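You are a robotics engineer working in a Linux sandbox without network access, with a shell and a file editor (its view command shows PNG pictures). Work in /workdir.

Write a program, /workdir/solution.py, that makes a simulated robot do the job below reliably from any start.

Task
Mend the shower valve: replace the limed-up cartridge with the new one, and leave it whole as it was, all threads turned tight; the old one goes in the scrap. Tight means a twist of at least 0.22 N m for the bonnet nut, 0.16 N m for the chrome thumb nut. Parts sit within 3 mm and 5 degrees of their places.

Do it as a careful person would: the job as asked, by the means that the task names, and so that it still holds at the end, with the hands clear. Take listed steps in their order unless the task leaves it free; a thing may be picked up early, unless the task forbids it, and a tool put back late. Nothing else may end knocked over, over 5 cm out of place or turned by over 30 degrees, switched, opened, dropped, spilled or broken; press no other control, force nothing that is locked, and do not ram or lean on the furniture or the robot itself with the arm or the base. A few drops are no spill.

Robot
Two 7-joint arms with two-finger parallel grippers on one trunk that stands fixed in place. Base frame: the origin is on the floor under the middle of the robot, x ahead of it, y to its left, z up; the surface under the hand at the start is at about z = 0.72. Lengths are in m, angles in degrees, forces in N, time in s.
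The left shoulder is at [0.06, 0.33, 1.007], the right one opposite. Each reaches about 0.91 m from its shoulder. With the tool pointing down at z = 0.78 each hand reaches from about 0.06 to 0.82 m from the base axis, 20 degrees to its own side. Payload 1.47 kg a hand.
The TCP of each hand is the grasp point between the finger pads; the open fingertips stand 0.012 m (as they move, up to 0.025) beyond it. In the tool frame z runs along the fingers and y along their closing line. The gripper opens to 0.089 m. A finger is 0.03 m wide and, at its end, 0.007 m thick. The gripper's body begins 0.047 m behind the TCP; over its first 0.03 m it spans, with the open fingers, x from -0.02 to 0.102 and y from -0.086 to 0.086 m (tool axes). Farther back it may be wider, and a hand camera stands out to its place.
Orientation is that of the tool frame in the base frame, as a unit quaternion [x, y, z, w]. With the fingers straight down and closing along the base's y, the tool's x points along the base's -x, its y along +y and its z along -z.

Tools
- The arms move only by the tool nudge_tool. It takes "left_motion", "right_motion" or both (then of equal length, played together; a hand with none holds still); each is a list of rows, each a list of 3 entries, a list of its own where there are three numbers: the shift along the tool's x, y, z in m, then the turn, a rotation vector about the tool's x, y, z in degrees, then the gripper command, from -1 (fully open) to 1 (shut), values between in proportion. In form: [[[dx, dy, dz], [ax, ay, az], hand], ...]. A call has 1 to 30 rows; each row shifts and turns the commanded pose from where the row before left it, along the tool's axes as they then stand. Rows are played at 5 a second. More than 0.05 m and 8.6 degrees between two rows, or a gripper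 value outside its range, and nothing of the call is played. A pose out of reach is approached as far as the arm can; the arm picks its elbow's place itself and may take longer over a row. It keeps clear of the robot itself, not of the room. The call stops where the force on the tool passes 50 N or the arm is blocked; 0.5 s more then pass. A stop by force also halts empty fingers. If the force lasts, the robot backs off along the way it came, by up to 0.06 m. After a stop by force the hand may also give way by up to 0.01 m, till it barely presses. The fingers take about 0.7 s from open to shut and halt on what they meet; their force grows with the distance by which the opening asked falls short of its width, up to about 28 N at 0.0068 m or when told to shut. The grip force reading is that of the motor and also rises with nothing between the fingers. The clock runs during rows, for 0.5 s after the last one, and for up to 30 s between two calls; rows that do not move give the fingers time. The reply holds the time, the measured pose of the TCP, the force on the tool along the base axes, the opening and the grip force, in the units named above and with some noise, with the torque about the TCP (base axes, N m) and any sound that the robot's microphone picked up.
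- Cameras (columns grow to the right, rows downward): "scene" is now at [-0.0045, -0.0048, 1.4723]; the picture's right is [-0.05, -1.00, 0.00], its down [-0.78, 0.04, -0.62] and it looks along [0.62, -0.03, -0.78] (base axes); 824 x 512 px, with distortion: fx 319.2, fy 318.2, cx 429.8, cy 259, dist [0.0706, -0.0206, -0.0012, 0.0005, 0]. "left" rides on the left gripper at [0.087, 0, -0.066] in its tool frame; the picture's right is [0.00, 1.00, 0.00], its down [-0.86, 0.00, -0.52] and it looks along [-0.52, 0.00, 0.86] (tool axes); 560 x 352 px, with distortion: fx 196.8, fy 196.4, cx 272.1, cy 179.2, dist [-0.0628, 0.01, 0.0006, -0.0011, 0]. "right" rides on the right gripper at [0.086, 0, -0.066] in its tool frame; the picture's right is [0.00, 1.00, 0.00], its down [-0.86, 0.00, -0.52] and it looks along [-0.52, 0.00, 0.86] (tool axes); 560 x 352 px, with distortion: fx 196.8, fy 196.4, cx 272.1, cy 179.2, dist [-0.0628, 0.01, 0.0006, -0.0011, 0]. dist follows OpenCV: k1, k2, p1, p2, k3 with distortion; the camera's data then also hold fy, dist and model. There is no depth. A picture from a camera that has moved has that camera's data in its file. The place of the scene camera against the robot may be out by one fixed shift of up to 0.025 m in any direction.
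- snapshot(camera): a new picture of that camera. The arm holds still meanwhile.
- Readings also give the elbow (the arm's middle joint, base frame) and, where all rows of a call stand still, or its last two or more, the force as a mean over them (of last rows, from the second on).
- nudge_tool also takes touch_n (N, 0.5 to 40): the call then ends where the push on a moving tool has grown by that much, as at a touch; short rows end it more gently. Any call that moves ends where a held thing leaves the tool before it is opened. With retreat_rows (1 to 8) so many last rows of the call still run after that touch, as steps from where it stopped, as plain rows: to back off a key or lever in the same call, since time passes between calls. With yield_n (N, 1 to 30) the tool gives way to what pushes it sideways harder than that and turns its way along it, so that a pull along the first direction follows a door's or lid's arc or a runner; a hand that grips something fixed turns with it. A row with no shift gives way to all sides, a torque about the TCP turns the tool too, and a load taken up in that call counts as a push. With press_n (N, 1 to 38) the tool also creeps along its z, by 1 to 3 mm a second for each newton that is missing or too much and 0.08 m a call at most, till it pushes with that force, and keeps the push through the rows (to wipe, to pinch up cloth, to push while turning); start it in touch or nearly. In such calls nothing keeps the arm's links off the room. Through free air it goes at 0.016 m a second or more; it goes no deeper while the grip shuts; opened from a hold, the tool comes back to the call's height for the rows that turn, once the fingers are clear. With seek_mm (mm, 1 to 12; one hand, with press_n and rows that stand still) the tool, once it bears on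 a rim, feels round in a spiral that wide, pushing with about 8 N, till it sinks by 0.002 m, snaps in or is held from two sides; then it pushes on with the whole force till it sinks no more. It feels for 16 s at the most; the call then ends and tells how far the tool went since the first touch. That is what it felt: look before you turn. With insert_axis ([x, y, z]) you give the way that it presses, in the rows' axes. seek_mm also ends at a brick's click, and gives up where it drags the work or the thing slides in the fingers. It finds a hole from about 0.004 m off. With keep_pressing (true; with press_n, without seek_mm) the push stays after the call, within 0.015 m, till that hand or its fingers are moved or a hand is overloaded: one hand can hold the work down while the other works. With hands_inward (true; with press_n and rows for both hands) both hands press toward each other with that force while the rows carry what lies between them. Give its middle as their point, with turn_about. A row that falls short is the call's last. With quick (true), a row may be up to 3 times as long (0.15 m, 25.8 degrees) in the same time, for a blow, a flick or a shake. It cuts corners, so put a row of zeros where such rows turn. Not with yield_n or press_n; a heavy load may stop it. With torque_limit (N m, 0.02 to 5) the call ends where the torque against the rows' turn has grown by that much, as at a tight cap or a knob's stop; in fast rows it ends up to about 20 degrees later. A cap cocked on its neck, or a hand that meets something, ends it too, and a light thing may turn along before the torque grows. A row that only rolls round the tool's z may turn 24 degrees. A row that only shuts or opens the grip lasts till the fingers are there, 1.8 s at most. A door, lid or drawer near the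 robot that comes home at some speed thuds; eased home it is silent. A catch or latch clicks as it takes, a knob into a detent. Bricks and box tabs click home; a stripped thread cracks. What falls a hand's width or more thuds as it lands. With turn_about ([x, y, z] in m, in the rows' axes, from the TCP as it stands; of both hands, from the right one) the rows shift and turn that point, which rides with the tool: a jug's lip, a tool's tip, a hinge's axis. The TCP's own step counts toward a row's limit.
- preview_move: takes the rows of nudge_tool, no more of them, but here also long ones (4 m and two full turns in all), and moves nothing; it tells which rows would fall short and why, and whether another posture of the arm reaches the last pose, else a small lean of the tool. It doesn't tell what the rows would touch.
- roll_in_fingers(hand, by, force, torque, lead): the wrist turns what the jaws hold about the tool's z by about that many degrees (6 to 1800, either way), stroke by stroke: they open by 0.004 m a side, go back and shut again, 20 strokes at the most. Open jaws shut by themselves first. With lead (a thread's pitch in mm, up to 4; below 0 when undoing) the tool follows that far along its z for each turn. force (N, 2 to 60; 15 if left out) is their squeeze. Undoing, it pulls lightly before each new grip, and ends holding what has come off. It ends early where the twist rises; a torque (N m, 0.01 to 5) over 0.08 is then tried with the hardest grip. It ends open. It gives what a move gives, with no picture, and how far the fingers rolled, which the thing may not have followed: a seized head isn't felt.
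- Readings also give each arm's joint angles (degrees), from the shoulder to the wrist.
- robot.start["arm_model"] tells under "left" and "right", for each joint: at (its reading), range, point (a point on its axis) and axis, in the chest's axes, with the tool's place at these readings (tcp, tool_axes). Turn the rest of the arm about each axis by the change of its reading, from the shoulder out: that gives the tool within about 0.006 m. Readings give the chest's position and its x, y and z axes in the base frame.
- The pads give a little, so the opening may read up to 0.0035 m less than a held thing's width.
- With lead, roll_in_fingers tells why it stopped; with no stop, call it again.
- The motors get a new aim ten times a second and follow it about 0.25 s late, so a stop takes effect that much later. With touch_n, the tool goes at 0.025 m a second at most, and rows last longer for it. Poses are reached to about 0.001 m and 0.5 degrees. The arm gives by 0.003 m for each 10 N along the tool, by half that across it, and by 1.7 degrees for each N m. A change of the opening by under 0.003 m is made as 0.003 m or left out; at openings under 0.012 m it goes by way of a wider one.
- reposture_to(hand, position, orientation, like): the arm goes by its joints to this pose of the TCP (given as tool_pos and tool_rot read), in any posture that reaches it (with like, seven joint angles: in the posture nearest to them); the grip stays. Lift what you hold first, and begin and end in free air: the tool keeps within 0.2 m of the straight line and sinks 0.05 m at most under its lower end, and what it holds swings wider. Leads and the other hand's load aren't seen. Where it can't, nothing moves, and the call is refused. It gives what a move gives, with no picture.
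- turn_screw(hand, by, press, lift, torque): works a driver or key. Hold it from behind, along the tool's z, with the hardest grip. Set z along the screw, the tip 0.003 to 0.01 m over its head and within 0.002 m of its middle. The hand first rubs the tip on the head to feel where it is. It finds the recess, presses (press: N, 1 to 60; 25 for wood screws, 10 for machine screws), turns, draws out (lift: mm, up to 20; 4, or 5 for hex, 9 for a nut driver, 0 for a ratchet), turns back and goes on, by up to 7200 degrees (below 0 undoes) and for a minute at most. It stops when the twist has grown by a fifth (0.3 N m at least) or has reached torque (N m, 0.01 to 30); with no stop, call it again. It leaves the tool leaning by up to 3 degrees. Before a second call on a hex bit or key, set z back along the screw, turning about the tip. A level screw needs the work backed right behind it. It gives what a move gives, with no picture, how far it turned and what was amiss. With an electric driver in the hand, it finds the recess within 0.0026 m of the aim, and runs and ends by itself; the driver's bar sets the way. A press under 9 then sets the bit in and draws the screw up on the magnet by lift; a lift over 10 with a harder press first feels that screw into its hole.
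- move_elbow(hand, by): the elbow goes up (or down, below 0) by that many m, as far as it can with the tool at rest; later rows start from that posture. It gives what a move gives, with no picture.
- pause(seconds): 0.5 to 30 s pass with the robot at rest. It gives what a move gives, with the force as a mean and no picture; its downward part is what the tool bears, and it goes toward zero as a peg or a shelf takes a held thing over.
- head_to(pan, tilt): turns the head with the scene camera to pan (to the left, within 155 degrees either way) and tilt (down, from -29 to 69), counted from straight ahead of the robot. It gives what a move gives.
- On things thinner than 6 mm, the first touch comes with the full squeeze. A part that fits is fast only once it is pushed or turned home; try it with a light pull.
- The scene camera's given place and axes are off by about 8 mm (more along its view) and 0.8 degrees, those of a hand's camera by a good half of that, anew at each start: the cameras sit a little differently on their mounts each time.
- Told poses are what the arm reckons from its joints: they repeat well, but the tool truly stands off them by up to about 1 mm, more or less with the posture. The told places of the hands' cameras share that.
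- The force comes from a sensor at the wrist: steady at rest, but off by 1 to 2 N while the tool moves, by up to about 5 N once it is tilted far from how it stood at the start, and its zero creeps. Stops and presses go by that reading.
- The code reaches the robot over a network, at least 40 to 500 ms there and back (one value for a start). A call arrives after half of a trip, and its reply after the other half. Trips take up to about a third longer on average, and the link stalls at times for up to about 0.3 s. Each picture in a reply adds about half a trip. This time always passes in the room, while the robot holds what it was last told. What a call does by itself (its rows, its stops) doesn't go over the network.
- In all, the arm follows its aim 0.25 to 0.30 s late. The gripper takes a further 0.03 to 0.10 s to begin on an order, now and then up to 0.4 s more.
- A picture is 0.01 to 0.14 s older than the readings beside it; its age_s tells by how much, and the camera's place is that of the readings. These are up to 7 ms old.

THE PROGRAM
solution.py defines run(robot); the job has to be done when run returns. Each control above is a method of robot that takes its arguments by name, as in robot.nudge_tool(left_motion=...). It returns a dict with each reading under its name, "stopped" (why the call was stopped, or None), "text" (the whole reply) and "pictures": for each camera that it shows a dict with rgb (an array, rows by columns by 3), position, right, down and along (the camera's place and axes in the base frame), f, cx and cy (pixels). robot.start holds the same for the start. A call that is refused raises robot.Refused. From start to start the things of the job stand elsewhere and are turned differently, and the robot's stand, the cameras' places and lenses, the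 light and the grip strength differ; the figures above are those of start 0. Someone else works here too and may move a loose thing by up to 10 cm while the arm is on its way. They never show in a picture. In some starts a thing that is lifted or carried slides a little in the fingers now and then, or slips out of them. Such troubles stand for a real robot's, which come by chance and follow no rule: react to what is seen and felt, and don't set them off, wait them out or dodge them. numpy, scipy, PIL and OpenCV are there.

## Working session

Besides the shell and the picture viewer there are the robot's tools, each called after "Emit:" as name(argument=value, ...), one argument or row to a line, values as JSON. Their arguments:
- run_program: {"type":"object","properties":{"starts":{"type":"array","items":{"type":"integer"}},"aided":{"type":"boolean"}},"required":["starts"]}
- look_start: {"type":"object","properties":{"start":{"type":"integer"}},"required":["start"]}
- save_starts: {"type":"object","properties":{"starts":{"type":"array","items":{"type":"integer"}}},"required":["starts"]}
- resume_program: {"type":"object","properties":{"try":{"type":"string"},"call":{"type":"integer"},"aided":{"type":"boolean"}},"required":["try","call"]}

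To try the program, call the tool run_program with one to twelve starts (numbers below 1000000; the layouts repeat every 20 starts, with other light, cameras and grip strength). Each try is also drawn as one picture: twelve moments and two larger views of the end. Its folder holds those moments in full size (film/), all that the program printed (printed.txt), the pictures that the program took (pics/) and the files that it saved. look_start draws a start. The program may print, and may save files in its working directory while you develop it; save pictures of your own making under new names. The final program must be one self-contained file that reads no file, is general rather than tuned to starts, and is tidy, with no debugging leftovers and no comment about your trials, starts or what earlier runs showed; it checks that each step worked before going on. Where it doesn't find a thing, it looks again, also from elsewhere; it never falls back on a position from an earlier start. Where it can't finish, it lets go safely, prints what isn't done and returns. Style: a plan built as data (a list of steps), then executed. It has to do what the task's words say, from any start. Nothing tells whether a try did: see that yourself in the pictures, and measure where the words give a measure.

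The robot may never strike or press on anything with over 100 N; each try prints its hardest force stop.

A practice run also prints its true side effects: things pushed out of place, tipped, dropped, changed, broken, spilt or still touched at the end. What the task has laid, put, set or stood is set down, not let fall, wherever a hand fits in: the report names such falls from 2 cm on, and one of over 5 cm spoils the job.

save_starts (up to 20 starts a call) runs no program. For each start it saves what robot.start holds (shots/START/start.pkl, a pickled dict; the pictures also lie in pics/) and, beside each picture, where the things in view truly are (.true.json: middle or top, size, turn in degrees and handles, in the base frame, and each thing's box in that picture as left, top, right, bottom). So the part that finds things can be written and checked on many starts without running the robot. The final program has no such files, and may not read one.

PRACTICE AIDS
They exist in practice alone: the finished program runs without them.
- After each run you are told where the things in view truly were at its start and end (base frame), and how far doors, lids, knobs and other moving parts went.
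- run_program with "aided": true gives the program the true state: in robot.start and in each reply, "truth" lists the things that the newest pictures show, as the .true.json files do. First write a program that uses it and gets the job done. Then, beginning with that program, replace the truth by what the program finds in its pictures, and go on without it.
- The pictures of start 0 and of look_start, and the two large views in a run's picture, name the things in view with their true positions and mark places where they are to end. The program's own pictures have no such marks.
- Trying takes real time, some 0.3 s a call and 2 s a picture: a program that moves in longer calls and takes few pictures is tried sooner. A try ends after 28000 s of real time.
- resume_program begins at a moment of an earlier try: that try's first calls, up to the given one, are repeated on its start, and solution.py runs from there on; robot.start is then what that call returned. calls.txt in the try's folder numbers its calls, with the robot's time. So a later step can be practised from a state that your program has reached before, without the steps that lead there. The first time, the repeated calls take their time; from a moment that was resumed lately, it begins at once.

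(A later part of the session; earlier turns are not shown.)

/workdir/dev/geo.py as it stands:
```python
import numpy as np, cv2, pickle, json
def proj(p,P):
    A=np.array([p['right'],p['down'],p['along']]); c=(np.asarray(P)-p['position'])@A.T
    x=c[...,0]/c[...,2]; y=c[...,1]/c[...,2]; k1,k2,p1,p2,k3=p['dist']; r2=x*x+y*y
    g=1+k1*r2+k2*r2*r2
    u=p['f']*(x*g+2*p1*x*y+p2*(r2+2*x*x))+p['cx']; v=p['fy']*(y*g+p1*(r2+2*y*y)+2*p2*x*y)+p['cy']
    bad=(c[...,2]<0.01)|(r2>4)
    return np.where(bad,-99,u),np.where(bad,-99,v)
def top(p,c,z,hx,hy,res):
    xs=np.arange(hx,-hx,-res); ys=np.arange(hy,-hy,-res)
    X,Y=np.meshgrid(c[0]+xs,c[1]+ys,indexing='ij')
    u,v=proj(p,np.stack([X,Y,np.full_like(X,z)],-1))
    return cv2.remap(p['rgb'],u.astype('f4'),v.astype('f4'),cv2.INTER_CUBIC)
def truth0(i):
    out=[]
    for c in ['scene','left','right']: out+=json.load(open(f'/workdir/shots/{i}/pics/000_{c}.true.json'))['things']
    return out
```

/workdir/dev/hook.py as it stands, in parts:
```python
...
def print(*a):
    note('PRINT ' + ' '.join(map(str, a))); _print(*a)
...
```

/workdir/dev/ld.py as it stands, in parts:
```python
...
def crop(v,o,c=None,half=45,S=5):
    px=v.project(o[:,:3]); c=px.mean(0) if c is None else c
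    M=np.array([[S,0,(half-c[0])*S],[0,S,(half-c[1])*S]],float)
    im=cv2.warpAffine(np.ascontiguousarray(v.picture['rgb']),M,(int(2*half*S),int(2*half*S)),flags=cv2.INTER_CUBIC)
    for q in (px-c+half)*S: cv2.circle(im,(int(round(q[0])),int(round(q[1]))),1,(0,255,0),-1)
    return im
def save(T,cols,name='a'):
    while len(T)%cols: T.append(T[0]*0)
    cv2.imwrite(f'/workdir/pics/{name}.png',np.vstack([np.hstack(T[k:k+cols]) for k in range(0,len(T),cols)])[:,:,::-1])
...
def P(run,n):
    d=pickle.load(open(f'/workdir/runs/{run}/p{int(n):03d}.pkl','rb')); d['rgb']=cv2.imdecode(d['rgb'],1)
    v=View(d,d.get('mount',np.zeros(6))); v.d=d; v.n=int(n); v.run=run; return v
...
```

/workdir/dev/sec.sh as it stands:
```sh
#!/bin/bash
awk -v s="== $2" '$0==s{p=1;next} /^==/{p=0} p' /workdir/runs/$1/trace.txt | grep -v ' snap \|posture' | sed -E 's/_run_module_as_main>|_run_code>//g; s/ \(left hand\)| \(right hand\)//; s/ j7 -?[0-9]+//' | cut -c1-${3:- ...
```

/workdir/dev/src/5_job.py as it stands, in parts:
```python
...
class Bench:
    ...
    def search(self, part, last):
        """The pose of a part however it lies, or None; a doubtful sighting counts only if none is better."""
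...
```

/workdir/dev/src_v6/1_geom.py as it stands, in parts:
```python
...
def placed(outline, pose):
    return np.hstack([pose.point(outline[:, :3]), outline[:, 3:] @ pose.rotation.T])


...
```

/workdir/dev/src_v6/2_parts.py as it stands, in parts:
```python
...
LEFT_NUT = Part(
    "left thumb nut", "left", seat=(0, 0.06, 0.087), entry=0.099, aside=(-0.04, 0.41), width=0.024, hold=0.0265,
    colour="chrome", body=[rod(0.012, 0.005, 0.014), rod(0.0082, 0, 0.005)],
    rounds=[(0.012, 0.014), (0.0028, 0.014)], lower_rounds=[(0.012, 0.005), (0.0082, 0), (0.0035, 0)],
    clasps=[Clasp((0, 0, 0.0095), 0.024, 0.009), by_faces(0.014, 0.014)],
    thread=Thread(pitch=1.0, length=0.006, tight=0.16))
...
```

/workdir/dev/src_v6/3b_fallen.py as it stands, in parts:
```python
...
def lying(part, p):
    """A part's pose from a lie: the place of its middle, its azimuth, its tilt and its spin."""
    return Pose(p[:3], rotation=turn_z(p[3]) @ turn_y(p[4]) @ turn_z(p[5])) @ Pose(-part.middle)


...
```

```bash
cd /workdir/dev; grep -h 'TROUBLE' /workdir/runs/040*/trace.txt; for s in 93 85 89 96; do echo "#### $s"; grep -n 'ROLL\|TROUBLE' /workdir/runs/040_start$s/trace.txt | cut -c1-200; done
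```

```text
      * TROUBLE pick up what has fallen under it the left thumb nut was not found
      * TROUBLE pick up what has fallen under it the right thumb nut was not found
      * TROUBLE pick up what has fallen under it the left thumb nut was not found
      * TROUBLE pick up what has fallen under it the left thumb nut was not found
      * TROUBLE pick up what has fallen under it the left thumb nut was not found
      * TROUBLE pick up what has fallen under it the left thumb nut was not found
      * TROUBLE pick up what has fallen under it the right thumb nut was not found
      * TROUBLE pick up what has fallen under it the right thumb nut was not found
      * TROUBLE pick up what has fallen under it 10 attempts failed
      * TROUBLE pick up what has fallen under it 10 attempts failed
#### 93
113:      * ROLL x=0.00 s=0.051 end=[] dist=[] tilt=[] over=[]
243:      * ROLL x=0.00 s=0.096 end=[0.009, 0.162, 0.007] dist=0.04 tilt=180 over=[0.0, 0.0]
319:      * ROLL x=0.00 s=0.113 end=[0.055, -0.288, 0.007] dist=0.135 tilt=180 over=[0.0, 0.04]
426:      * ROLL x=0.00 s=0.066 end=[-0.094, 0.42, 0.313] dist=0.543 tilt=0 over=[0.15, 0.0]
631:      * ROLL x=0.00 s=0.084 end=[0.314, -0.525, 0.013] dist=0.705 tilt=90 over=[0.39, 0.0]
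712:      * ROLL x=0.00 s=0.150 end=[0.044, -0.181, 0.007] dist=0.013 tilt=0 over=[0.0, 0.0]
786:      * ROLL x=0.00 s=0.053 end=[0.273, 0.177, 0.012] dist=0.248 tilt=90 over=[0.0, 0.11]
1279:      * TROUBLE pick up what has fallen under it the left thumb nut was not found
#### 85
109:      * ROLL x=0.00 s=0.062 end=[0.157, -0.207, 0.007] dist=0.157 tilt=180 over=[0.0, 0.11]
210:      * ROLL x=0.00 s=0.120 end=[-0.061, 0.255, 0.011] dist=0.139 tilt=48 over=[0.0, 0.0]
279:      * ROLL x=0.00 s=0.149 end=[] dist=[] tilt=[] over=[]
363:      * ROLL x=0.00 s=0.069 end=[0.106, 0.063, 0.007] dist=0.08 tilt=180 over=[0.0, 0.0]
481:      * ROLL x=0.00 s=0.058 end=[0.115, -0.128, 0.011] dist=0.08 tilt=48 over=[0.0, 0.03]
557:      * ROLL x=0.00 s=0.041 end=[0.049, 0.214, 0.013] dist=0.133 tilt=90 over=[0.0, 0.0]
629:      * ROLL x=0.00 s=0.089 end=[0.156, -0.109, 0.012] dist=0.118 tilt=90 over=[0.0, 0.05]
925:      * ROLL x=0.00 s=0.102 end=[0.024, 0.419, 0.012] dist=0.278 tilt=90 over=[0.0, 0.12]
1450:      * TROUBLE pick up what has fallen under it the left thumb nut was not found
#### 89
109:      * ROLL x=0.00 s=0.063 end=[] dist=[] tilt=[] over=[]
192:      * ROLL x=0.00 s=0.116 end=[0.097, 0.146, 0.013] dist=0.058 tilt=90 over=[0.0, 0.0]
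313:      * ROLL x=0.00 s=0.141 end=[] dist=[] tilt=[] over=[]
391:      * ROLL x=0.00 s=0.158 end=[0.332, 0.299, 0.013] dist=0.318 tilt=90 over=[0.0, 0.23]
880:      * TROUBLE pick up what has fallen under it the left thumb nut was not found
947:      * ROLL x=0.00 s=0.090 end=[0.149, -0.101, 0.013] dist=0.113 tilt=90 over=[0.0, 0.0]
1049:      * ROLL x=0.00 s=0.079 end=[0.1, -0.247, 0.007] dist=0.141 tilt=0 over=[0.0, 0.04]
#### 96
112:      * ROLL x=0.00 s=0.081 end=[0.039, -0.092, 0.025] dist=0.03 tilt=0 over=[0.0, 0.0]
511:      * ROLL x=0.00 s=0.144 end=[0.044, 0.176, 0.007] dist=0.011 tilt=0 over=[0.0, 0.0]
537:      * ROLL x=0.00 s=0.078 end=[0.054, -0.219, 0.007] dist=0.101 tilt=180 over=[0.0, 0.02]
619:      * ROLL x=0.00 s=0.105 end=[0.29, 0.167, 0.007] dist=0.251 tilt=0 over=[0.02, 0.16]
690:      * ROLL x=0.00 s=0.155 end=[-0.002, -0.188, 0.007] dist=0.035 tilt=180 over=[0.0, 0.0]
805:      * ROLL x=0.00 s=0.148 end=[-1.436, 0.587, -0.707] dist=1.524 tilt=90 over=[0.99, 1.31]
830:      * ROLL x=0.00 s=0.149 end=[0.106, -0.236, 0.013] dist=0.086 tilt=90 over=[0.0, 0.06]
1211:      * TROUBLE pick up what has fallen under it the right thumb nut was not found
```

```bash
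cd /workdir/dev; rm -rf src_v7; cp -r src src_v7; sed -n 700,760p /workdir/runs/040_start95/trace.txt | grep -v ' snap ' | sed -E 's/_run_module_as_main>|_run_code>//g' | cut -c1-220
```

```text
566 t2070 l examine>sightings>travel p 0.5786 0.4130 0.8148 e -0.2 0.0 -65.4 F -1.3 0.0 -0.6 Tz -0.01 g 0.0884 0 j7 100 
      * close [0.5711, 0.4377, 0.7236, 4.0556, 180.0, -0.0] 0.55
568 t2080 l examine>sightings>travel p 0.4837 0.3855 0.8117 e 0.2 0.0 77.9 F -1.2 -0.3 -0.6 Tz 0.01 g 0.0884 0 j7 -107 
570 t2084 l examine>sightings>travel p 0.4490 0.3555 0.8117 e 0.1 -0.1 -176.8 F -1.4 -0.2 -0.6 Tz 0.00 g 0.0884 0 j7 -0 
572 t2089 l examine>sightings>travel p 0.4865 0.3303 0.8113 e -0.1 0.1 -72.0 F -1.5 -0.3 -0.5 Tz 0.00 g 0.0884 0 j7 109 
      * close [0.468, 0.3535, 0.7333, 57.1798, 110.6571, 0.0] 0.22
574 t2099 l use_nearer>use>withdraw p 0.3590 0.4042 1.0515 e 0.1 0.0 150.5 F -1.4 0.0 -0.6 Tz 0.00 g 0.0884 0 j7 -34 
575 t2101 l use_nearer>use>withdraw p 0.3309 0.4208 1.0524 e -0.1 0.1 120.0 F -1.4 -0.3 -0.6 Tz 0.00 g 0.0884 0 j7 -62 
576 t2102 l use>withdraw>raise_elbow p 0.3311 0.4207 1.0523 e 0.1 0.1 120.1 F -1.5 0.0 -0.8 Tz 0.00 g 0.0884 0 j7 -65 left hand out of reach, approached as far as the arm can: row 1
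      * posture off [ 15.  -2. -10.  -1.  -7.   2.   8.]
577 t2108 r leads>sightings>travel p 0.5125 -0.2754 0.9497 e 0.2 0.1 82.7 F 0.3 -0.3 -0.1 Tz 0.00 g 0.0888 0 j7 103 
579 t2113 r leads>sightings>travel p 0.5395 -0.2484 0.9499 e 0.4 0.1 -172.1 F 0.2 -0.5 -0.4 Tz 0.00 g 0.0888 0 j7 4 
581 t2117 r leads>sightings>travel p 0.5061 -0.2297 0.9499 e -0.1 -0.2 -67.6 F 0.5 -0.6 -0.2 Tz -0.01 g 0.0888 0 j7 -100 
      * wide [([0.504, -0.239, 0.723, 2.598, 180.0, -0.0], 0.35), ([0.505, -0.26, 0.775, 166.541, 17.292, 0.0], 0.21), ([0.483, -0.116, 0.787, 271.042, 100.348, 0.0], 0.21), ([0.524, -0.222, 0.775, 170.702, 68.357, 0.0],
583 t2134 r examine>sightings>travel p 0.5068 -0.2107 0.9308 e 0.2 0.0 84.2 F 0.7 -0.6 0.2 Tz 0.00 g 0.0888 0 j7 111 
584 t2136 r examine>sightings>travel p 0.5074 -0.2108 0.8160 e 0.2 0.1 84.3 F 0.5 -0.3 0.1 Tz -0.01 g 0.0888 0 j7 119 
586 t2139 r examine>sightings>travel p 0.4770 -0.2286 0.8075 e 0.2 0.2 159.2 F 0.4 -0.4 -0.9 Tz 0.00 g 0.0884 0 j7 44 
588 t2145 r examine>sightings>travel p 0.5154 -0.2654 0.8084 e -0.0 -0.2 -65.9 F 0.1 0.0 -0.4 Tz 0.00 g 0.0888 0 j7 -87 
      * close [0.5014, -0.2302, 0.7721, 7.9731, 0.0, 0.0] 0.25
590 t2154 r use_nearer>use>withdraw p 0.3291 -0.4193 1.0505 e -0.1 0.1 -120.3 F 0.7 0.0 0.0 Tz -0.01 g 0.0888 0 j7 -102 
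591 t2155 r use>withdraw>raise_elbow p 0.3291 -0.4196 1.0503 e -0.1 0.1 -120.3 F 0.6 -0.1 -0.5 Tz 0.00 g 0.0888 0 j7 -87 right hand out of reach, approached as far as the arm can: row 1
      * posture off [-24.  -1.  17.  -0.  11.   1. -12.]
      * regrip 4.02 awk 2.28 tilt 4 width 0.024 end 68.0
592 t2158 l recover>turn_up>jaws p 0.3310 0.4207 1.0525 e 0.0 0.0 120.1 F -1.5 0.1 -0.5 Tz 0.00 g 0.0364 0 j7 -65 
593 t2159 l turn_up>travel>raise_elbow p 0.3311 0.4208 1.0523 e 0.0 0.0 120.1 F -1.4 0.0 -0.7 Tz 0.00 g 0.0364 0 j7 -70 left hand out of reach, approached as far as the arm can: row 1
594 t2165 l recover>turn_up>travel p 0.5711 0.4335 0.7876 e 0.2 -3.9 98.5 F -1.1 -0.1 -0.2 Tz -0.01 g 0.0364 0 j7 -93 
595 t2166 l recover>turn_up>settle p 0.5711 0.4335 0.7876 e 0.2 -3.9 98.4 F -1.2 -0.1 -0.4 Tz -0.02 g 0.0364 0 j7 -93 
596 t2167 l recover>turn_up>settle p 0.5723 0.4325 0.7864 e 0.3 -3.8 98.4 F -1.1 0.1 -0.4 Tz -0.01 g 0.0364 0 j7 -92 
597 t2172 l recover>turn_up>feel p 0.5717 0.4333 0.7492 e 0.2 -3.9 98.4 F -1.1 0.1 -0.1 Tz -0.01 g 0.0364 0 j7 -93 stopped in row 20 (left hand): touch
598 t2178 l recover>turn_up>jaws p 0.5718 0.4333 0.7497 e 0.3 -3.8 98.4 F -1.0 -0.4 1.0 Tz -0.03 g 0.0289 28 j7 -93 
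        T chrome thumb nut 0.569 0.438 0.727 y152 t180
        T chrome thumb nut 0.630 -0.236 0.727 y-59 t0
        T scrap 0.640 0.417 0.724 y-82 tNone
        T scrap tray 0.640 0.417 0.735 y-82 t0
599 t2180 l turn_up>lift_clear>feel p 0.5722 0.4335 0.7642 e 0.3 -3.8 98.4 F -1.3 0.1 -1.9 Tz -0.03 g 0.0289 28 j7 -93 
        T chrome thumb nut 0.569 0.438 0.741 y152 t180
        T scrap 0.640 0.417 0.738 y-82 tNone
        T scrap tray 0.640 0.417 0.749 y-82 t0
600 t2188 l turn_up>lay_down>travel p 0.5751 0.6099 0.7803 e 0.2 67.8 -179.7 F 1.7 -0.6 -4.8 Tz 0.08 g 0.0289 28 j7 -165 
        T chrome thumb nut 0.595 0.608 0.769 y-102 t108
        T scrap 0.608 0.676 0.798 y-1 tNone
        T scrap tray 0.597 0.675 0.802 y-1 t72
601 t2190 l turn_up>lay_down>feel p 0.5755 0.6097 0.7751 e 0.3 67.8 -179.8 F 1.8 -1.1 -3.6 Tz 0.11 g 0.0289 28 j7 -165 stopped in row 4 (left hand): touch
        T chrome thumb nut 0.596 0.608 0.763 y-102 t108
        T chrome thumb nut 0.630 -0.236 0.727 y-59 t0
        T scrap 0.608 0.675 0.793 y-1 tNone
        T scrap tray 0.598 0.675 0.796 y-1 t72
602 t2199 l turn_up>lay_down>travel p 0.5568 0.2394 0.8030 e -0.1 15.2 149.8 F -1.4 -0.7 -3.0 Tz 0.06 g 0.0283 28 j7 -33 
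        T chrome thumb nut 0.558 0.237 0.780 y-153 t161
        T scrap 0.619 0.279 0.787 y-31 tNone
        T scrap tray 0.615 0.281 0.798 y-31 t19
```

```bash
cd /workdir/dev; sed -n 145,700p /workdir/runs/040_start95/trace.txt | grep '\* \|  T ' | grep -v posture | cut -c1-220
```

```text
      * ROLL x=0.00 s=0.120 end=[0.096, 0.389, 0.007] dist=0.235 tilt=180 over=[0.0, 0.22]
        T bonnet nut 0.475 0.050 0.789 y-90 t0
      * changes [(0.711, [0.562, 0.442]), (0.457, [0.499, 0.667]), (0.402, [0.574, 0.4]), (0.357, [0.574, 0.343]), (0.353, [0.697, 0.451]), (0.353, [0.682, 0.349])]
      * close [0.571, 0.4382, 0.7238, 10.3658, 180.0, -0.0] 0.51
      * regrip 4.02 awk 2.32 tilt 4 width 0.024 end 68.0
      * PRINT after 0 left thumb nut: the fingers met something on their way down to the left thumb nut
      * close [0.5711, 0.4382, 0.7239, 6.3981, 180.0, -0.0] 0.50
      * regrip 4.02 awk 2.31 tilt 4 width 0.024 end 68.0
      * PRINT after 0 left thumb nut: the fingers met something on their way down to the left thumb nut
      * close [0.5709, 0.4381, 0.7239, 5.8586, 180.0, -0.0] 0.49
      * changes [(0.726, [0.565, 0.442]), (0.549, [0.484, 0.667]), (0.413, [0.7, 0.358]), (0.393, [0.574, 0.343]), (0.387, [0.574, 0.4]), (0.337, [0.697, 0.448])]
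      * close [0.5711, 0.438, 0.7238, 6.044, 180.0, -0.0] 0.49
      * close [0.4933, 0.6898, 0.7295, -0.0052, -0.0, -0.0] 0.14
      * close [0.6894, 0.3386, 0.7366, 127.4498, 65.644, -0.0] 0.19
      * close [0.5795, 0.3202, 0.7301, 1.6754, 0.0, 0.0] 0.18
      * wide [([0.571, 0.438, 0.725, 1.004, 180.0, -0.0], 0.64), ([0.572, 0.441, 0.737, 98.387, 69.166, -0.0], 0.36), ([0.422, 0.564, 0.733, 317.72, 84.523, 0.0], 0.3), ([0.477, 0.455, 0.733, 217.315, 73.429, -0.0], 0.28
      * close [0.5707, 0.438, 0.7239, 14.1933, 180.0, -0.0] 0.49
      * close [0.571, 0.438, 0.724, 3.8536, 180.0, -0.0] 0.57
      * close [0.4001, 0.5539, 0.7345, 89.7116, 69.7822, -0.0] 0.20
      * wide [([0.492, 0.068, 0.785, 261.536, 19.188, 0.0], 0.37), ([0.472, -0.082, 0.733, 215.372, 132.9, 0.0], 0.28), ([0.423, -0.08, 0.732, 17.448, 89.895, 0.0], 0.27), ([0.484, 0.099, 0.808, 96.498, 49.259, 0.0], 0.2
      * close [0.4855, 0.0914, 0.779, 3.657, 0.0, 0.0] 0.27
      * close [0.4847, 0.1087, 0.8155, -6.5211, -0.0, -0.0] 0.21
      * close [0.4231, -0.0846, 0.7273, 229.4462, 180.0, 0.0] 0.09
      * close [0.4847, 0.1169, 0.7321, 241.7924, 92.2807, -0.0] 0.21
      * wide [([0.57, 0.438, 0.725, 9.541, 180.0, -0.0], 0.61), ([0.569, 0.437, 0.737, 267.997, 51.306, -0.0], 0.42), ([0.482, 0.454, 0.732, 52.149, 90.348, -0.0], 0.25), ([0.571, 0.355, 0.733, 80.335, 68.186, -0.0], 0.2
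      * close [0.571, 0.4378, 0.7238, 13.8432, 180.0, -0.0] 0.48
      * close [0.571, 0.4381, 0.7242, 3.0379, 179.9999, -0.0] 0.51
      * wide [([0.506, -0.237, 0.727, 168.19, 0.0, 0.0], 0.46), ([0.504, -0.257, 0.775, 97.433, 17.012, 0.0], 0.22), ([0.483, -0.116, 0.787, 273.08, 99.526, 0.0], 0.2), ([0.526, -0.24, 0.775, 70.217, 41.009, 0.0], 0.18)]
      * close [0.5031, -0.2298, 0.7756, 23.6795, 87.4247, -0.0] 0.24
      * regrip 4.02 awk 2.32 tilt 4 width 0.024 end 68.0
      * PRINT after 0 left thumb nut: the fingers met something on their way down to the left thumb nut
      * close [0.5708, 0.4378, 0.7243, 2.2293, 180.0, -0.0] 0.56
      * changes [(0.704, [0.565, 0.442]), (0.406, [0.7, 0.358]), (0.379, [0.574, 0.343]), (0.361, [0.586, 0.379]), (0.344, [0.697, 0.442]), (0.322, [0.694, 0.487])]
      * close [0.5712, 0.4383, 0.7236, 6.4669, 180.0, -0.0] 0.51
      * close [0.6877, 0.3452, 0.7374, 142.0192, 35.4981, 0.0] 0.07
      * close [0.5757, 0.3218, 0.7235, 4.776, 180.0, -0.0] 0.15
      * close [0.5681, 0.3693, 0.7365, 183.9168, 70.4679, -0.0] 0.14
      * wide [([0.571, 0.438, 0.724, 0.641, 180.0, -0.0], 0.7), ([0.567, 0.44, 0.738, 58.011, 41.968, 0.0], 0.43), ([0.422, 0.564, 0.732, 311.627, 85.879, 0.0], 0.29), ([0.478, 0.455, 0.733, 216.258, 71.956, -0.0], 0.28)
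      * close [0.5709, 0.438, 0.7245, 4.2184, 180.0, -0.0] 0.50
      * close [0.571, 0.438, 0.7239, 6.6115, 180.0, -0.0] 0.53
      * close [0.4024, 0.554, 0.7346, 90.1123, 69.3791, 0.0] 0.15
      * wide [([0.483, 0.102, 0.807, 98.36, 61.426, -0.0], 0.3), ([0.481, 0.104, 0.786, 345.864, 36.873, 0.0], 0.29), ([0.466, 0.007, 0.753, 88.597, 76.896, -0.0], 0.29), ([0.496, 0.055, 0.807, 203.074, 61.478, -0.0], 0.
      * close [0.5038, 0.0726, 0.7767, 1.3981, 180.0, -0.0] 0.24
      * close [0.5027, 0.0728, 0.7758, 4.5286, 180.0, -0.0] 0.28
      * close [0.479, 0.0756, 0.7819, 7.3331, -0.0, 0.0] 0.27
      * close [0.4928, 0.0195, 0.7826, 0.2457, -0.0, 0.0] 0.25
      * wide [([0.571, 0.438, 0.725, 5.784, 180.0, -0.0], 0.65), ([0.569, 0.437, 0.736, 266.614, 50.111, 0.0], 0.43), ([0.478, 0.452, 0.733, 224.837, 89.612, 0.0], 0.23), ([0.488, 0.453, 0.731, 231.81, 132.381, 0.0], 0.2
      * close [0.5709, 0.4382, 0.7242, 3.0966, 180.0, -0.0] 0.48
      * close [0.571, 0.438, 0.7242, 5.7687, 180.0, -0.0] 0.51
      * wide [([0.507, -0.236, 0.728, 168.181, -0.0, 0.0], 0.43), ([0.479, -0.111, 0.781, 129.124, 163.472, 0.0], 0.25), ([0.504, -0.257, 0.775, 99.594, 21.115, -0.0], 0.21), ([0.509, -0.214, 0.775, 234.092, 80.942, -0.0
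      * close [0.5023, -0.2334, 0.7313, -0.1024, -0.0, -0.0] 0.13
      * close [0.472, -0.085, 0.7536, 89.7902, 71.0966, -0.0] 0.12
      * PRINT after 0 left thumb nut: the left thumb nut cannot be got at with the face plate on
        T face plate 0.475 0.050 0.876 y-90 t0
        T face plate 0.452 0.330 0.776 y-90 t0
        T face plate 0.452 0.330 0.743 y-90 t0
        T face plate 0.452 0.330 0.730 y-90 t0
      * close [0.5711, 0.4379, 0.7239, 4.8578, 180.0, -0.0] 0.47
      * regrip 4.02 awk 2.31 tilt 4 width 0.024 end 68.0
      * PRINT pick up what has fallen under it: the fingers met something on their way down to the left thumb nut
      * close [0.5709, 0.4381, 0.7242, 8.3419, 180.0, -0.0] 0.57
      * regrip 4.02 awk 2.27 tilt 4 width 0.024 end 68.0
      * PRINT pick up what has fallen under it: the fingers met something on their way down to the left thumb nut
      * close [0.5708, 0.4379, 0.7241, 8.203, 180.0, -0.0] 0.53
      * changes [(0.68, [0.562, 0.442]), (0.434, [0.7, 0.358]), (0.377, [0.574, 0.343]), (0.366, [0.586, 0.379]), (0.354, [0.697, 0.448]), (0.349, [0.694, 0.487])]
      * close [0.571, 0.4381, 0.7235, 6.9408, 180.0, -0.0] 0.52
      * close [0.6905, 0.3353, 0.7371, 311.4442, 102.1123, -0.0] 0.13
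      * close [0.5787, 0.3209, 0.727, 3.9687, 0.0, 0.0] 0.16
      * close [0.5788, 0.4035, 0.736, 1.6074, 84.2526, 0.0] 0.16
      * wide [([0.571, 0.438, 0.724, 2.747, 180.0, -0.0], 0.72), ([0.57, 0.441, 0.736, 130.565, 74.388, -0.0], 0.36), ([0.427, 0.563, 0.729, 94.823, 157.535, 0.0], 0.33), ([0.477, 0.455, 0.733, 217.689, 71.234, -0.0], 0.
      * close [0.5711, 0.4381, 0.7241, 4.9458, 180.0, -0.0] 0.48
      * close [0.5711, 0.4382, 0.7236, 6.1217, 180.0, -0.0] 0.54
      * close [0.4839, 0.4568, 0.7247, 5.6819, 180.0, -0.0] 0.17
      * wide [([0.524, 0.182, 0.731, 67.402, 136.006, -0.0], 0.28), ([0.531, -0.078, 0.732, 33.115, 92.589, 0.0], 0.25), ([0.458, 0.174, 0.786, 277.723, 42.943, 0.0], 0.22), ([0.394, 0.092, 0.733, 79.833, 75.353, -0.0], 
      * close [0.5236, -0.0844, 0.731, 269.9465, 98.9187, -0.0] 0.11
      * wide [([0.57, 0.438, 0.725, 10.318, 180.0, -0.0], 0.65), ([0.566, 0.438, 0.736, 188.923, 32.348, 0.0], 0.33), ([0.477, 0.357, 0.733, 124.04, 61.435, 0.0], 0.32), ([0.424, 0.332, 0.752, 272.429, 84.217, 0.0], 0.21
      * close [0.571, 0.438, 0.724, 9.0546, 180.0, -0.0] 0.53
```

```bash
cd /workdir/dev; echo 85; sed -n 925,1450p /workdir/runs/040_start85/trace.txt | grep '\* \|  T ' | grep -v posture | cut -c1-200 | head -30; echo 96; sed -n 830,1211p /workdir/runs/040_start96/trace.txt | grep '\* \|  T ' | grep -v posture | cut -c1-200 | head -24; echo 93;  sed -n 786,1279p /workdir/runs/040_start93/trace.txt | grep '\* \|  T ' | grep -v posture | cut -c1-200 | head -14
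```

```text
85
      * ROLL x=0.00 s=0.102 end=[0.024, 0.419, 0.012] dist=0.278 tilt=90 over=[0.0, 0.12]
      * changes [(0.305, [0.495, -0.665]), (0.159, [0.642, -0.296]), (0.156, [0.63, -0.041]), (0.136, [0.447, 0.4]), (0.128, [0.636, -0.161]), (0.112, [0.306, -0.458])]
      * close [0.4844, -0.646, 0.7294, -0.0539, -0.0, -0.0] 0.13
      * close [0.6561, -0.313, 0.7332, 4.5783, 62.9643, 0.0] 0.21
      * close [0.6483, -0.0189, 0.7326, 343.2148, 70.5031, -0.0] 0.29
      * close [0.654, -0.0163, 0.7341, 166.75, 76.6126, -0.0] 0.28
      * close [0.415, 0.4308, 0.7597, 139.2163, 35.4164, -0.0] 0.13
      * wide [([0.425, 0.081, 0.733, 135.887, 157.564, -0.0], 0.3), ([0.484, -0.021, 0.786, 348.114, 105.312, -0.0], 0.28), ([0.642, 0.068, 0.731, 295.212, 18.805, -0.0], 0.26), ([0.642, -0.044, 0.733
      * close [0.4216, 0.0713, 0.7518, 182.2713, 87.2957, 0.0] 0.17
      * close [0.4844, 0.0085, 0.8153, -6.4191, 0.0, -0.0] 0.32
      * close [0.487, 0.0179, 0.822, 74.1967, 63.1448, -0.0] 0.18
      * close [0.637, 0.0515, 0.7329, 174.4722, 77.4095, 0.0] 0.22
      * wide [([0.493, -0.035, 0.786, 230.076, 23.563, 0.0], 0.37), ([0.426, 0.081, 0.733, 286.28, 64.084, 0.0], 0.28), ([0.496, -0.047, 0.811, 200.429, 75.554, 0.0], 0.26), ([0.482, -0.01, 0.752, 262
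      * close [0.4931, -0.0156, 0.7831, 1.3369, -0.0, 0.0] 0.22
      * close [0.4896, -0.0261, 0.7303, 225.1592, 180.0, -0.0] 0.30
      * close [0.5062, -0.0324, 0.7857, 234.8593, 114.3211, -0.0] 0.18
      * wide [([0.38, 0.401, 0.733, 142.253, 36.778, 0.0], 0.29), ([0.482, 0.353, 0.733, 36.616, 38.12, -0.0], 0.25), ([0.492, 0.403, 0.733, 118.259, 100.568, -0.0], 0.25), ([0.509, 0.386, 0.734, 332.
      * close [0.3925, 0.4285, 0.7334, 298.7305, 103.7466, 0.0] 0.26
      * close [0.3898, 0.4271, 0.7329, 122.4732, 86.9253, -0.0] 0.17
      * close [0.4874, 0.3591, 0.732, -0.396, -0.0, -0.0] 0.14
      * close [0.4947, 0.4056, 0.7278, -0.0092, 0.0, 0.0] 0.11
      * wide [([0.481, -0.335, 0.732, 143.224, 35.796, 0.0], 0.37), ([0.428, -0.272, 0.732, 164.257, 14.439, 0.0], 0.35), ([0.48, -0.214, 0.786, 267.007, 100.237, 0.0], 0.24), ([0.666, -0.245, 0.733, 
      * close [0.4336, -0.27, 0.732, 180.9731, 96.8156, -0.0] 0.14
      * PRINT after 3 left thumb nut: the left thumb nut cannot be got at with the face plate on
        T face plate 0.475 -0.051 0.877 y-90 t0
        T face plate 0.456 0.231 0.777 y-90 t0
        T face plate 0.456 0.231 0.744 y-90 t0
        T face plate 0.455 0.231 0.730 y-90 t0
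      * changes [(0.697, [0.498, 0.4]), (0.29, [0.495, -0.665]), (0.164, [0.642, -0.299]), (0.14, [0.447, 0.4]), (0.131, [0.636, -0.167]), (0.107, [0.633, 0.064])]
      * close [0.4926, 0.4043, 0.7292, -5.7866, 0.0, -0.0] 0.12
96
      * ROLL x=0.00 s=0.149 end=[0.106, -0.236, 0.013] dist=0.086 tilt=90 over=[0.0, 0.06]
      * changes [(0.096, [0.31, -0.618]), (0.096, [0.769, 0.219]), (0.089, [0.757, 0.03]), (0.053, [0.766, 0.057]), (0.051, [0.763, -0.111])]
      * close [0.3176, -0.6014, 0.7243, 0.0623, 180.0, -0.0] 0.16
      * close [0.7887, 0.1923, 0.7306, 177.3265, 126.247, -0.0] 0.23
      * close [0.7839, 0.0563, 0.7328, -2.21, 71.4025, -0.0] 0.09
      * close [0.7873, 0.0704, 0.7292, -0.9344, 0.0, -0.0] 0.18
      * wide [([0.462, -0.064, 0.732, 324.683, 45.859, 0.0], 0.27), ([0.578, -0.235, 0.732, 4.663, 33.844, -0.0], 0.24), ([0.479, -0.065, 0.752, 183.525, 95.733, 0.0], 0.23), ([0.468, -0.073, 0.828, 1
      * close [0.4479, -0.0753, 0.7859, 72.5306, 76.8617, 0.0] 0.18
      * wide [([0.466, 0.042, 0.749, 189.465, -0.0, -0.0], 0.3), ([0.425, -0.132, 0.731, 223.143, 137.396, -0.0], 0.28), ([0.499, -0.042, 0.816, 310.815, 51.265, -0.0], 0.25), ([0.428, 0.134, 0.733, 8
      * close [0.4808, -0.0484, 0.8321, 184.2475, 64.6721, -0.0] 0.21
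      * wide [([0.577, -0.245, 0.733, 177.001, 85.933, -0.0], 0.28), ([0.482, -0.166, 0.786, 270.055, 100.757, 0.0], 0.25), ([0.622, -0.26, 0.733, 174.16, 38.561, -0.0], 0.24), ([0.619, -0.222, 0.732,
      * close [0.5787, -0.2358, 0.732, 181.6014, 89.5162, -0.0] 0.30
      * wide [([0.485, 0.405, 0.732, 44.369, 44.631, 0.0], 0.25), ([0.492, 0.402, 0.743, 339.856, 44.847, -0.0], 0.23), ([0.481, 0.161, 0.785, 67.902, 25.782, 0.0], 0.23), ([0.568, 0.307, 0.732, 78.14
      * close [0.4936, 0.4081, 0.7326, 61.6095, 65.2478, -0.0] 0.22
      * PRINT after 3 right thumb nut: the right thumb nut cannot be got at with the face plate on
        T face plate 0.476 -0.001 0.877 y-90 t0
        T face plate 0.455 0.280 0.776 y-90 t0
        T face plate 0.455 0.280 0.744 y-90 t0
        T face plate 0.455 0.279 0.730 y-90 t0
      * changes [(0.125, [0.31, -0.612]), (0.089, [0.757, 0.03]), (0.087, [0.769, 0.219]), (0.069, [0.307, -0.534]), (0.056, [0.766, 0.057]), (0.054, [0.763, -0.111])]
      * close [0.3176, -0.6028, 0.7286, -8.9044, -0.0, -0.0] 0.19
      * close [0.7608, 0.0237, 0.7242, 0.1989, 180.0, -0.0] 0.04
      * close [0.7934, 0.1918, 0.7328, 353.9538, 56.9165, -0.0] 0.25
      * close [0.7877, 0.1936, 0.7334, -1.9687, 71.2624, -0.0] 0.18
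93
      * ROLL x=0.00 s=0.053 end=[0.273, 0.177, 0.012] dist=0.248 tilt=90 over=[0.0, 0.11]
      * changes [(0.144, [0.257, -0.429]), (0.117, [0.257, 0.426]), (0.079, [0.257, -0.585]), (0.062, [0.62, 0.438]), (0.061, [0.644, 0.426]), (0.059, [0.59, 0.438])]
      * close [0.2525, -0.4445, 0.7318, 3.5683, 93.901, 0.0] 0.17
      * close [0.2433, 0.4567, 0.7284, 1.8707, 0.0, 0.0] 0.10
      * close [0.2664, -0.5749, 0.7327, 180.1121, 68.8812, -0.0] 0.13
      * close [0.6301, 0.4296, 0.7312, 238.4735, 75.1745, -0.0] 0.15
      * wide [([0.598, 0.026, 0.731, 318.918, 137.522, 0.0], 0.35), ([0.373, 0.132, 0.732, 158.938, 144.151, 0.0], 0.34), ([0.587, 0.047, 0.733, 85.38, 52.7, -0.0], 0.29), ([0.409, -0.025, 0.811, 231.
      * close [0.5944, 0.0039, 0.733, 198.4959, 77.1375, 0.0] 0.22
      * close [0.3758, 0.1309, 0.733, 270.4577, 105.61, 0.0] 0.14
      * close [0.5928, 0.0545, 0.7333, 13.7501, 61.8506, 0.0] 0.25
      * wide [([0.565, 0.095, 0.733, 201.705, 106.106, 0.0], 0.36), ([0.431, 0.037, 0.752, 332.189, -0.0, 0.0], 0.35), ([0.445, 0.011, 0.812, 196.72, 76.392, -0.0], 0.29), ([0.425, 0.042, 0.728, 160.1
      * close [0.5664, 0.0962, 0.7323, 202.1914, 61.0148, 0.0] 0.26
      * close [0.4462, 0.026, 0.7487, -0.2411, 0.0, -0.0] 0.31
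      * close [0.459, 0.0023, 0.7485, 2.9945, 0.0, 0.0] 0.22
```

```bash
cd /workdir/dev; cat > t_gw.py <<'E'
import glob,re,collections
R=collections.defaultdict(list)
for f in sorted(glob.glob('/workdir/runs/0[23-4]*/trace.txt')):
    L=open(f).read().split('\n'); w=None; k=0
    for i,l in enumerate(L):
        m=re.search(r'\* regrip .* width (\S+) end',l)
        if m: w=float(m[1]);k=0
        elif w and 'turn_up>jaws' in l:
            k+=1
            if k==2:
                g=float(re.search(r' g (\S+)',l)[1]); 
                nxt=' '.join(L[i+1:i+14])
                bad='PRINT' in nxt
                if abs(g-w)<0.008: R[w].append('%.1f%s'%((g-w)*1000,'!' if bad else ''))
                w=None
for w in R: print(w,len(R[w]),' '.join(sorted(R[w],key=lambda s:float(s.rstrip('!')))))
E
python3 t_gw.py
```

```text
0.083 8 1.0 1.0 1.0 1.0 1.0 1.0 1.5 1.5
0.032 6 -0.5 -0.4 -0.3 0.0 0.0 0.0
0.024 232 -5.8! -4.8! -0.8 -0.4 -0.1 -0.1 -0.1 -0.1 -0.1 -0.1 0.0 0.0 0.0 0.0 0.0 0.0 0.0 0.0 0.0 0.0 0.0 0.0 0.0 0.0 0.0 0.0 0.0 0.0 0.0 0.0 0.0 0.0 0.0 0.1! 0.1! 0.1! 0.1 0.1 0.3! 0.3 0.3 0.3 0.3 0.3 0.3 0.3 0.3 0.3 0.3 0.3 0.3 0.3 0.3 0.3 0.3 0.4 0.4 0.4 0.4! 0.4 0.4 0.4 0.4! 0.4 0.4! 0.4 0.4 0.4 0.4 0.4 0.4 0.4 0.4 0.4 0.4 0.4! 0.4 0.4 0.4 0.4 0.4 0.4 0.4! 0.4 0.4 0.4 0.5 0.5 0.5 0.5 0.5 0.5 0.5 0.5 0.5 0.5 0.5 0.5 0.5! 0.5 0.6 0.7 0.7 0.7 0.7 0.7 0.7 0.7 0.7 0.7 0.7 0.7 0.7 0.7 0.8 0.8 0.8 0.8 0.8 0.8 0.8 0.8 0.8 0.8 0.8 0.8 0.8 0.8 0.8 0.8 0.8 0.8 0.8 0.8 0.8 0.8! 0.8 0.8 0.8 0.8 0.8 0.8 0.8! 0.8 0.8 0.8 0.8 0.8 0.8 0.8! 0.8 0.8 0.8 0.8 0.8 0.8 0.8 0.8 0.8 0.8 0.8 0.8 0.8 0.8 0.8 0.8 0.8 0.8 0.8 0.8 0.8 0.8 0.8 0.8 0.8! 0.8 0.8 0.8 0.8 0.8 0.8 0.8 0.8 0.8 0.8 0.8 0.8 0.8 0.8 0.8 0.8 0.8 0.8 0.8 0.8 0.8 0.8 0.8 0.8 0.8 0.8 0.8 0.8 0.8 0.8! 0.8! 0.8 0.8 0.8! 0.8 0.8 0.8 0.9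 0.9 0.9 0.9 0.9 0.9 0.9 0.9 0.9 0.9 0.9 0.9 0.9 0.9 1.0 1.0 1.0 1.0 1.1 4.9
0.04 42 0.3 0.4 0.4 0.4! 0.4 0.4 0.8 0.8 0.8! 0.8 1.2 1.2 1.2 1.3 1.3 1.6 1.6 1.6 1.6 1.6 1.6 1.6! 1.6 1.6 1.6 1.6 1.6 1.6 1.6 1.9 1.9 1.9 1.9 1.9 1.9 2.0 2.0 2.0 2.0 2.0 2.1 2.1
0.012 18 -2.1 -2.1 -2.0 -2.0 -2.0 -2.0 -2.0 -2.0 -2.0 -1.6 -1.6 -0.4 -0.4! 1.1 1.2 1.6 2.0 2.1
0.0304 22 -0.4 -0.4 -0.4 -0.4 -0.4 -0.4 -0.4 -0.4 -0.4 -0.4! -0.4 -0.4 -0.4 -0.4 -0.4 -0.4 -0.4 -0.4 -0.4 -0.4! -0.3 -0.3
0.053 8 0.2 0.2 0.2 0.2 0.6 1.0 1.0 1.3
0.035 15 -0.9 -0.6 -0.6 -0.6 -0.6 -0.5 -0.5 -0.5 -0.5 -0.2 0.6 1.0 1.8 3.0 3.9
0.044 4 -0.8 -0.5 -0.5 0.0
0.011 1 5.0!
0.014 3 0.0 0.0 0.1
```

```bash
cd /workdir/dev; cat ld.py mont.py; awk 'NR>830' /workdir/runs/040_start96/trace.txt | grep -B8 'close \[0.5787' | cut -c1-150 | head -12;  awk 'NR>925' /workdir/runs/040_start85/trace.txt | grep -B8 'close \[0.4926' | cut -c1-150 | head -12
```

```text
import glob,pickle,time,sys,os,json
for _f in sorted(glob.glob('/workdir/dev/src/[0-9]*.py')): exec(compile(open(_f).read(),_f,'exec'))
from geo import truth0
NOTES=[]
def note(t): NOTES.append(t)
def L(run,n,m=np.zeros(6)): return View(pickle.load(open(f'/workdir/runs/{run}/{n}.pkl','rb')),m)
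def crop(v,o,c=None,half=45,S=5):
    px=v.project(o[:,:3]); c=px.mean(0) if c is None else c
    M=np.array([[S,0,(half-c[0])*S],[0,S,(half-c[1])*S]],float)
    im=cv2.warpAffine(np.ascontiguousarray(v.picture['rgb']),M,(int(2*half*S),int(2*half*S)),flags=cv2.INTER_CUBIC)
    for q in (px-c+half)*S: cv2.circle(im,(int(round(q[0])),int(round(q[1]))),1,(0,255,0),-1)
    return im
def save(T,cols,name='a'):
    while len(T)%cols: T.append(T[0]*0)
    cv2.imwrite(f'/workdir/pics/{name}.png',np.vstack([np.hstack(T[k:k+cols]) for k in range(0,len(T),cols)])[:,:,::-1])
ST=[1,2,3,4,5,6,7,8,9,10,13,14]
def P(run,n):
    d=pickle.load(open(f'/workdir/runs/{run}/p{int(n):03d}.pkl','rb')); d['rgb']=cv2.imdecode(d['rgb'],1)
    v=View(d,d.get('mount',np.zeros(6))); v.d=d; v.n=int(n); v.run=run; return v
def snaps(run,who):
    return [int(l.split()[0]) for l in open(f'/workdir/runs/{run}/trace.txt') if ' snap ' in l and l.strip().endswith(who)]
PARTS={p.name:p for p in AS_FOUND+(NEW_CARTRIDGE,)}
TN={'handle':'shower handle','left thumb nut':'chrome thumb nut','right thumb nut':'chrome thumb nut','old cartridge':'limed-up cartridge'}
def hand_of(v,h):
    r=v.d['readings']; return Pose(r[h+'_tool_pos'],rotation=Rot.from_quat(r[h+'_tool_rot']).as_matrix()@TOOL_AXES)
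def truth_of(v,part,near):
    T=[t for t in v.d['truth'] or [] if t['name']==TN.get(part.name,part.name)]
    if not T: return None
    t=min(T,key=lambda t:np.linalg.norm(np.array(t['centre'])-near)); yaw=t['yaw']+90
    off=0.02 if part is HANDLE else 0.002 if 'cartridge' in part.name else 0
    p=Pose(np.array(t['centre'])+off*heading(yaw)-(0,0,part.height/2),yaw); p.tilt=t.get('tilt'); return p
def part_of(v): return [p for n,p in PARTS.items() if n in v.d['step']][0]
import sys
from PIL import Image
# usage: mont.py out cols scale [crop=l,t,r,b] files...
out,cols,sc=sys.argv[1],int(sys.argv[2]),float(sys.argv[3]); fs=sys.argv[4:]
crop=None
if fs[0].startswith('crop='): crop=tuple(map(int,fs[0][5:].split(','))); fs=fs[1:]
ims=[Image.open(f).convert('RGB') for f in fs]
if crop: ims=[i.crop(crop) for i in ims]
ims=[i.resize((int(i.width*sc),int(i.height*sc)),Image.BICUBIC) for i in ims]
w=max(i.width for i in ims);h=max(i.height for i in ims)
W=Image.new('RGB',(w*cols,h*((len(ims)+cols-1)//cols)))
for j,i in enumerate(ims): W.paste(i,((j%cols)*w,(j//cols)*h))
W.save(out)
680 snap right search>leads>sightings
      * wide [([0.577, -0.245, 0.733, 177.001, 85.933, -0.0], 0.28), ([0.482, -0.166, 0.786, 270.055, 100.757, 0.0], 0.25), ([0.622, -0.26, 0.733, 174
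681 t2218 r examine>sightings>travel p 0.5666 -0.2194 0.8109 e 0.3 0.4 112.4 F 0.2 2.2 -1.0 Tz -0.01 g 0.0887 0 j7 81 
682 snap right search>examine>sightings
683 t2221 r examine>sightings>travel p 0.5496 -0.2494 0.8106 e 0.4 0.3 -172.4 F 0.2 2.3 -1.2 Tz -0.02 g 0.0887 0 j7 7 
684 snap right search>examine>sightings
685 t2225 r examine>sightings>travel p 0.5740 -0.2744 0.8108 e 0.3 -0.3 -97.5 F 0.0 2.1 -1.2 Tz -0.02 g 0.0887 0 j7 -67 
686 snap right search>examine>sightings
      * close [0.5787, -0.2358, 0.732, 181.6014, 89.5162, -0.0] 0.30
853 snap scene recover>search>leads
      * changes [(0.697, [0.498, 0.4]), (0.29, [0.495, -0.665]), (0.164, [0.642, -0.299]), (0.14, [0.447, 0.4]), (0.131, [0.636, -0.167]), (0.107, [0.
854 t2925 l examine>sightings>travel p 0.5022 0.4271 0.8090 e 0.3 0.3 82.3 F 0.5 0.6 -1.6 Tz 0.03 g 0.0888 0 j7 -113 
855 snap left search>examine>sightings
856 t2930 l examine>sightings>travel p 0.4700 0.3953 0.8093 e 0.0 0.1 -173.0 F 0.7 0.9 -1.5 Tz 0.03 g 0.0888 0 j7 -4 
857 snap left search>examine>sightings
858 t2935 l examine>sightings>travel p 0.5097 0.3723 0.8097 e -0.1 -0.1 -68.1 F 0.7 0.7 -1.5 Tz 0.03 g 0.0888 0 j7 100 
859 snap left search>examine>sightings
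      * close [0.4926, 0.4043, 0.7292, -5.7866, 0.0, -0.0] 0.12
```

```bash
cd /workdir/dev; cat > t_q.py <<'E'
from ld import *
T=[]
for run,ns,lie in (('040_start96',(682,684,686),[0.5787, -0.2358, 0.732, 181.6014, 89.5162, -0.0]),('040_start85',(855,857,859),[0.4926, 0.4043, 0.7292, -5.7866, 0.0, -0.0])):
    for n in ns:
        v=P(run,n); T.append(crop(v,placed(LEFT_NUT.rims,lying(LEFT_NUT,np.array(lie)))[::4],half=70,S=3))
save(T,3)
E
python3 t_q.py
```

```text
(no output)
```

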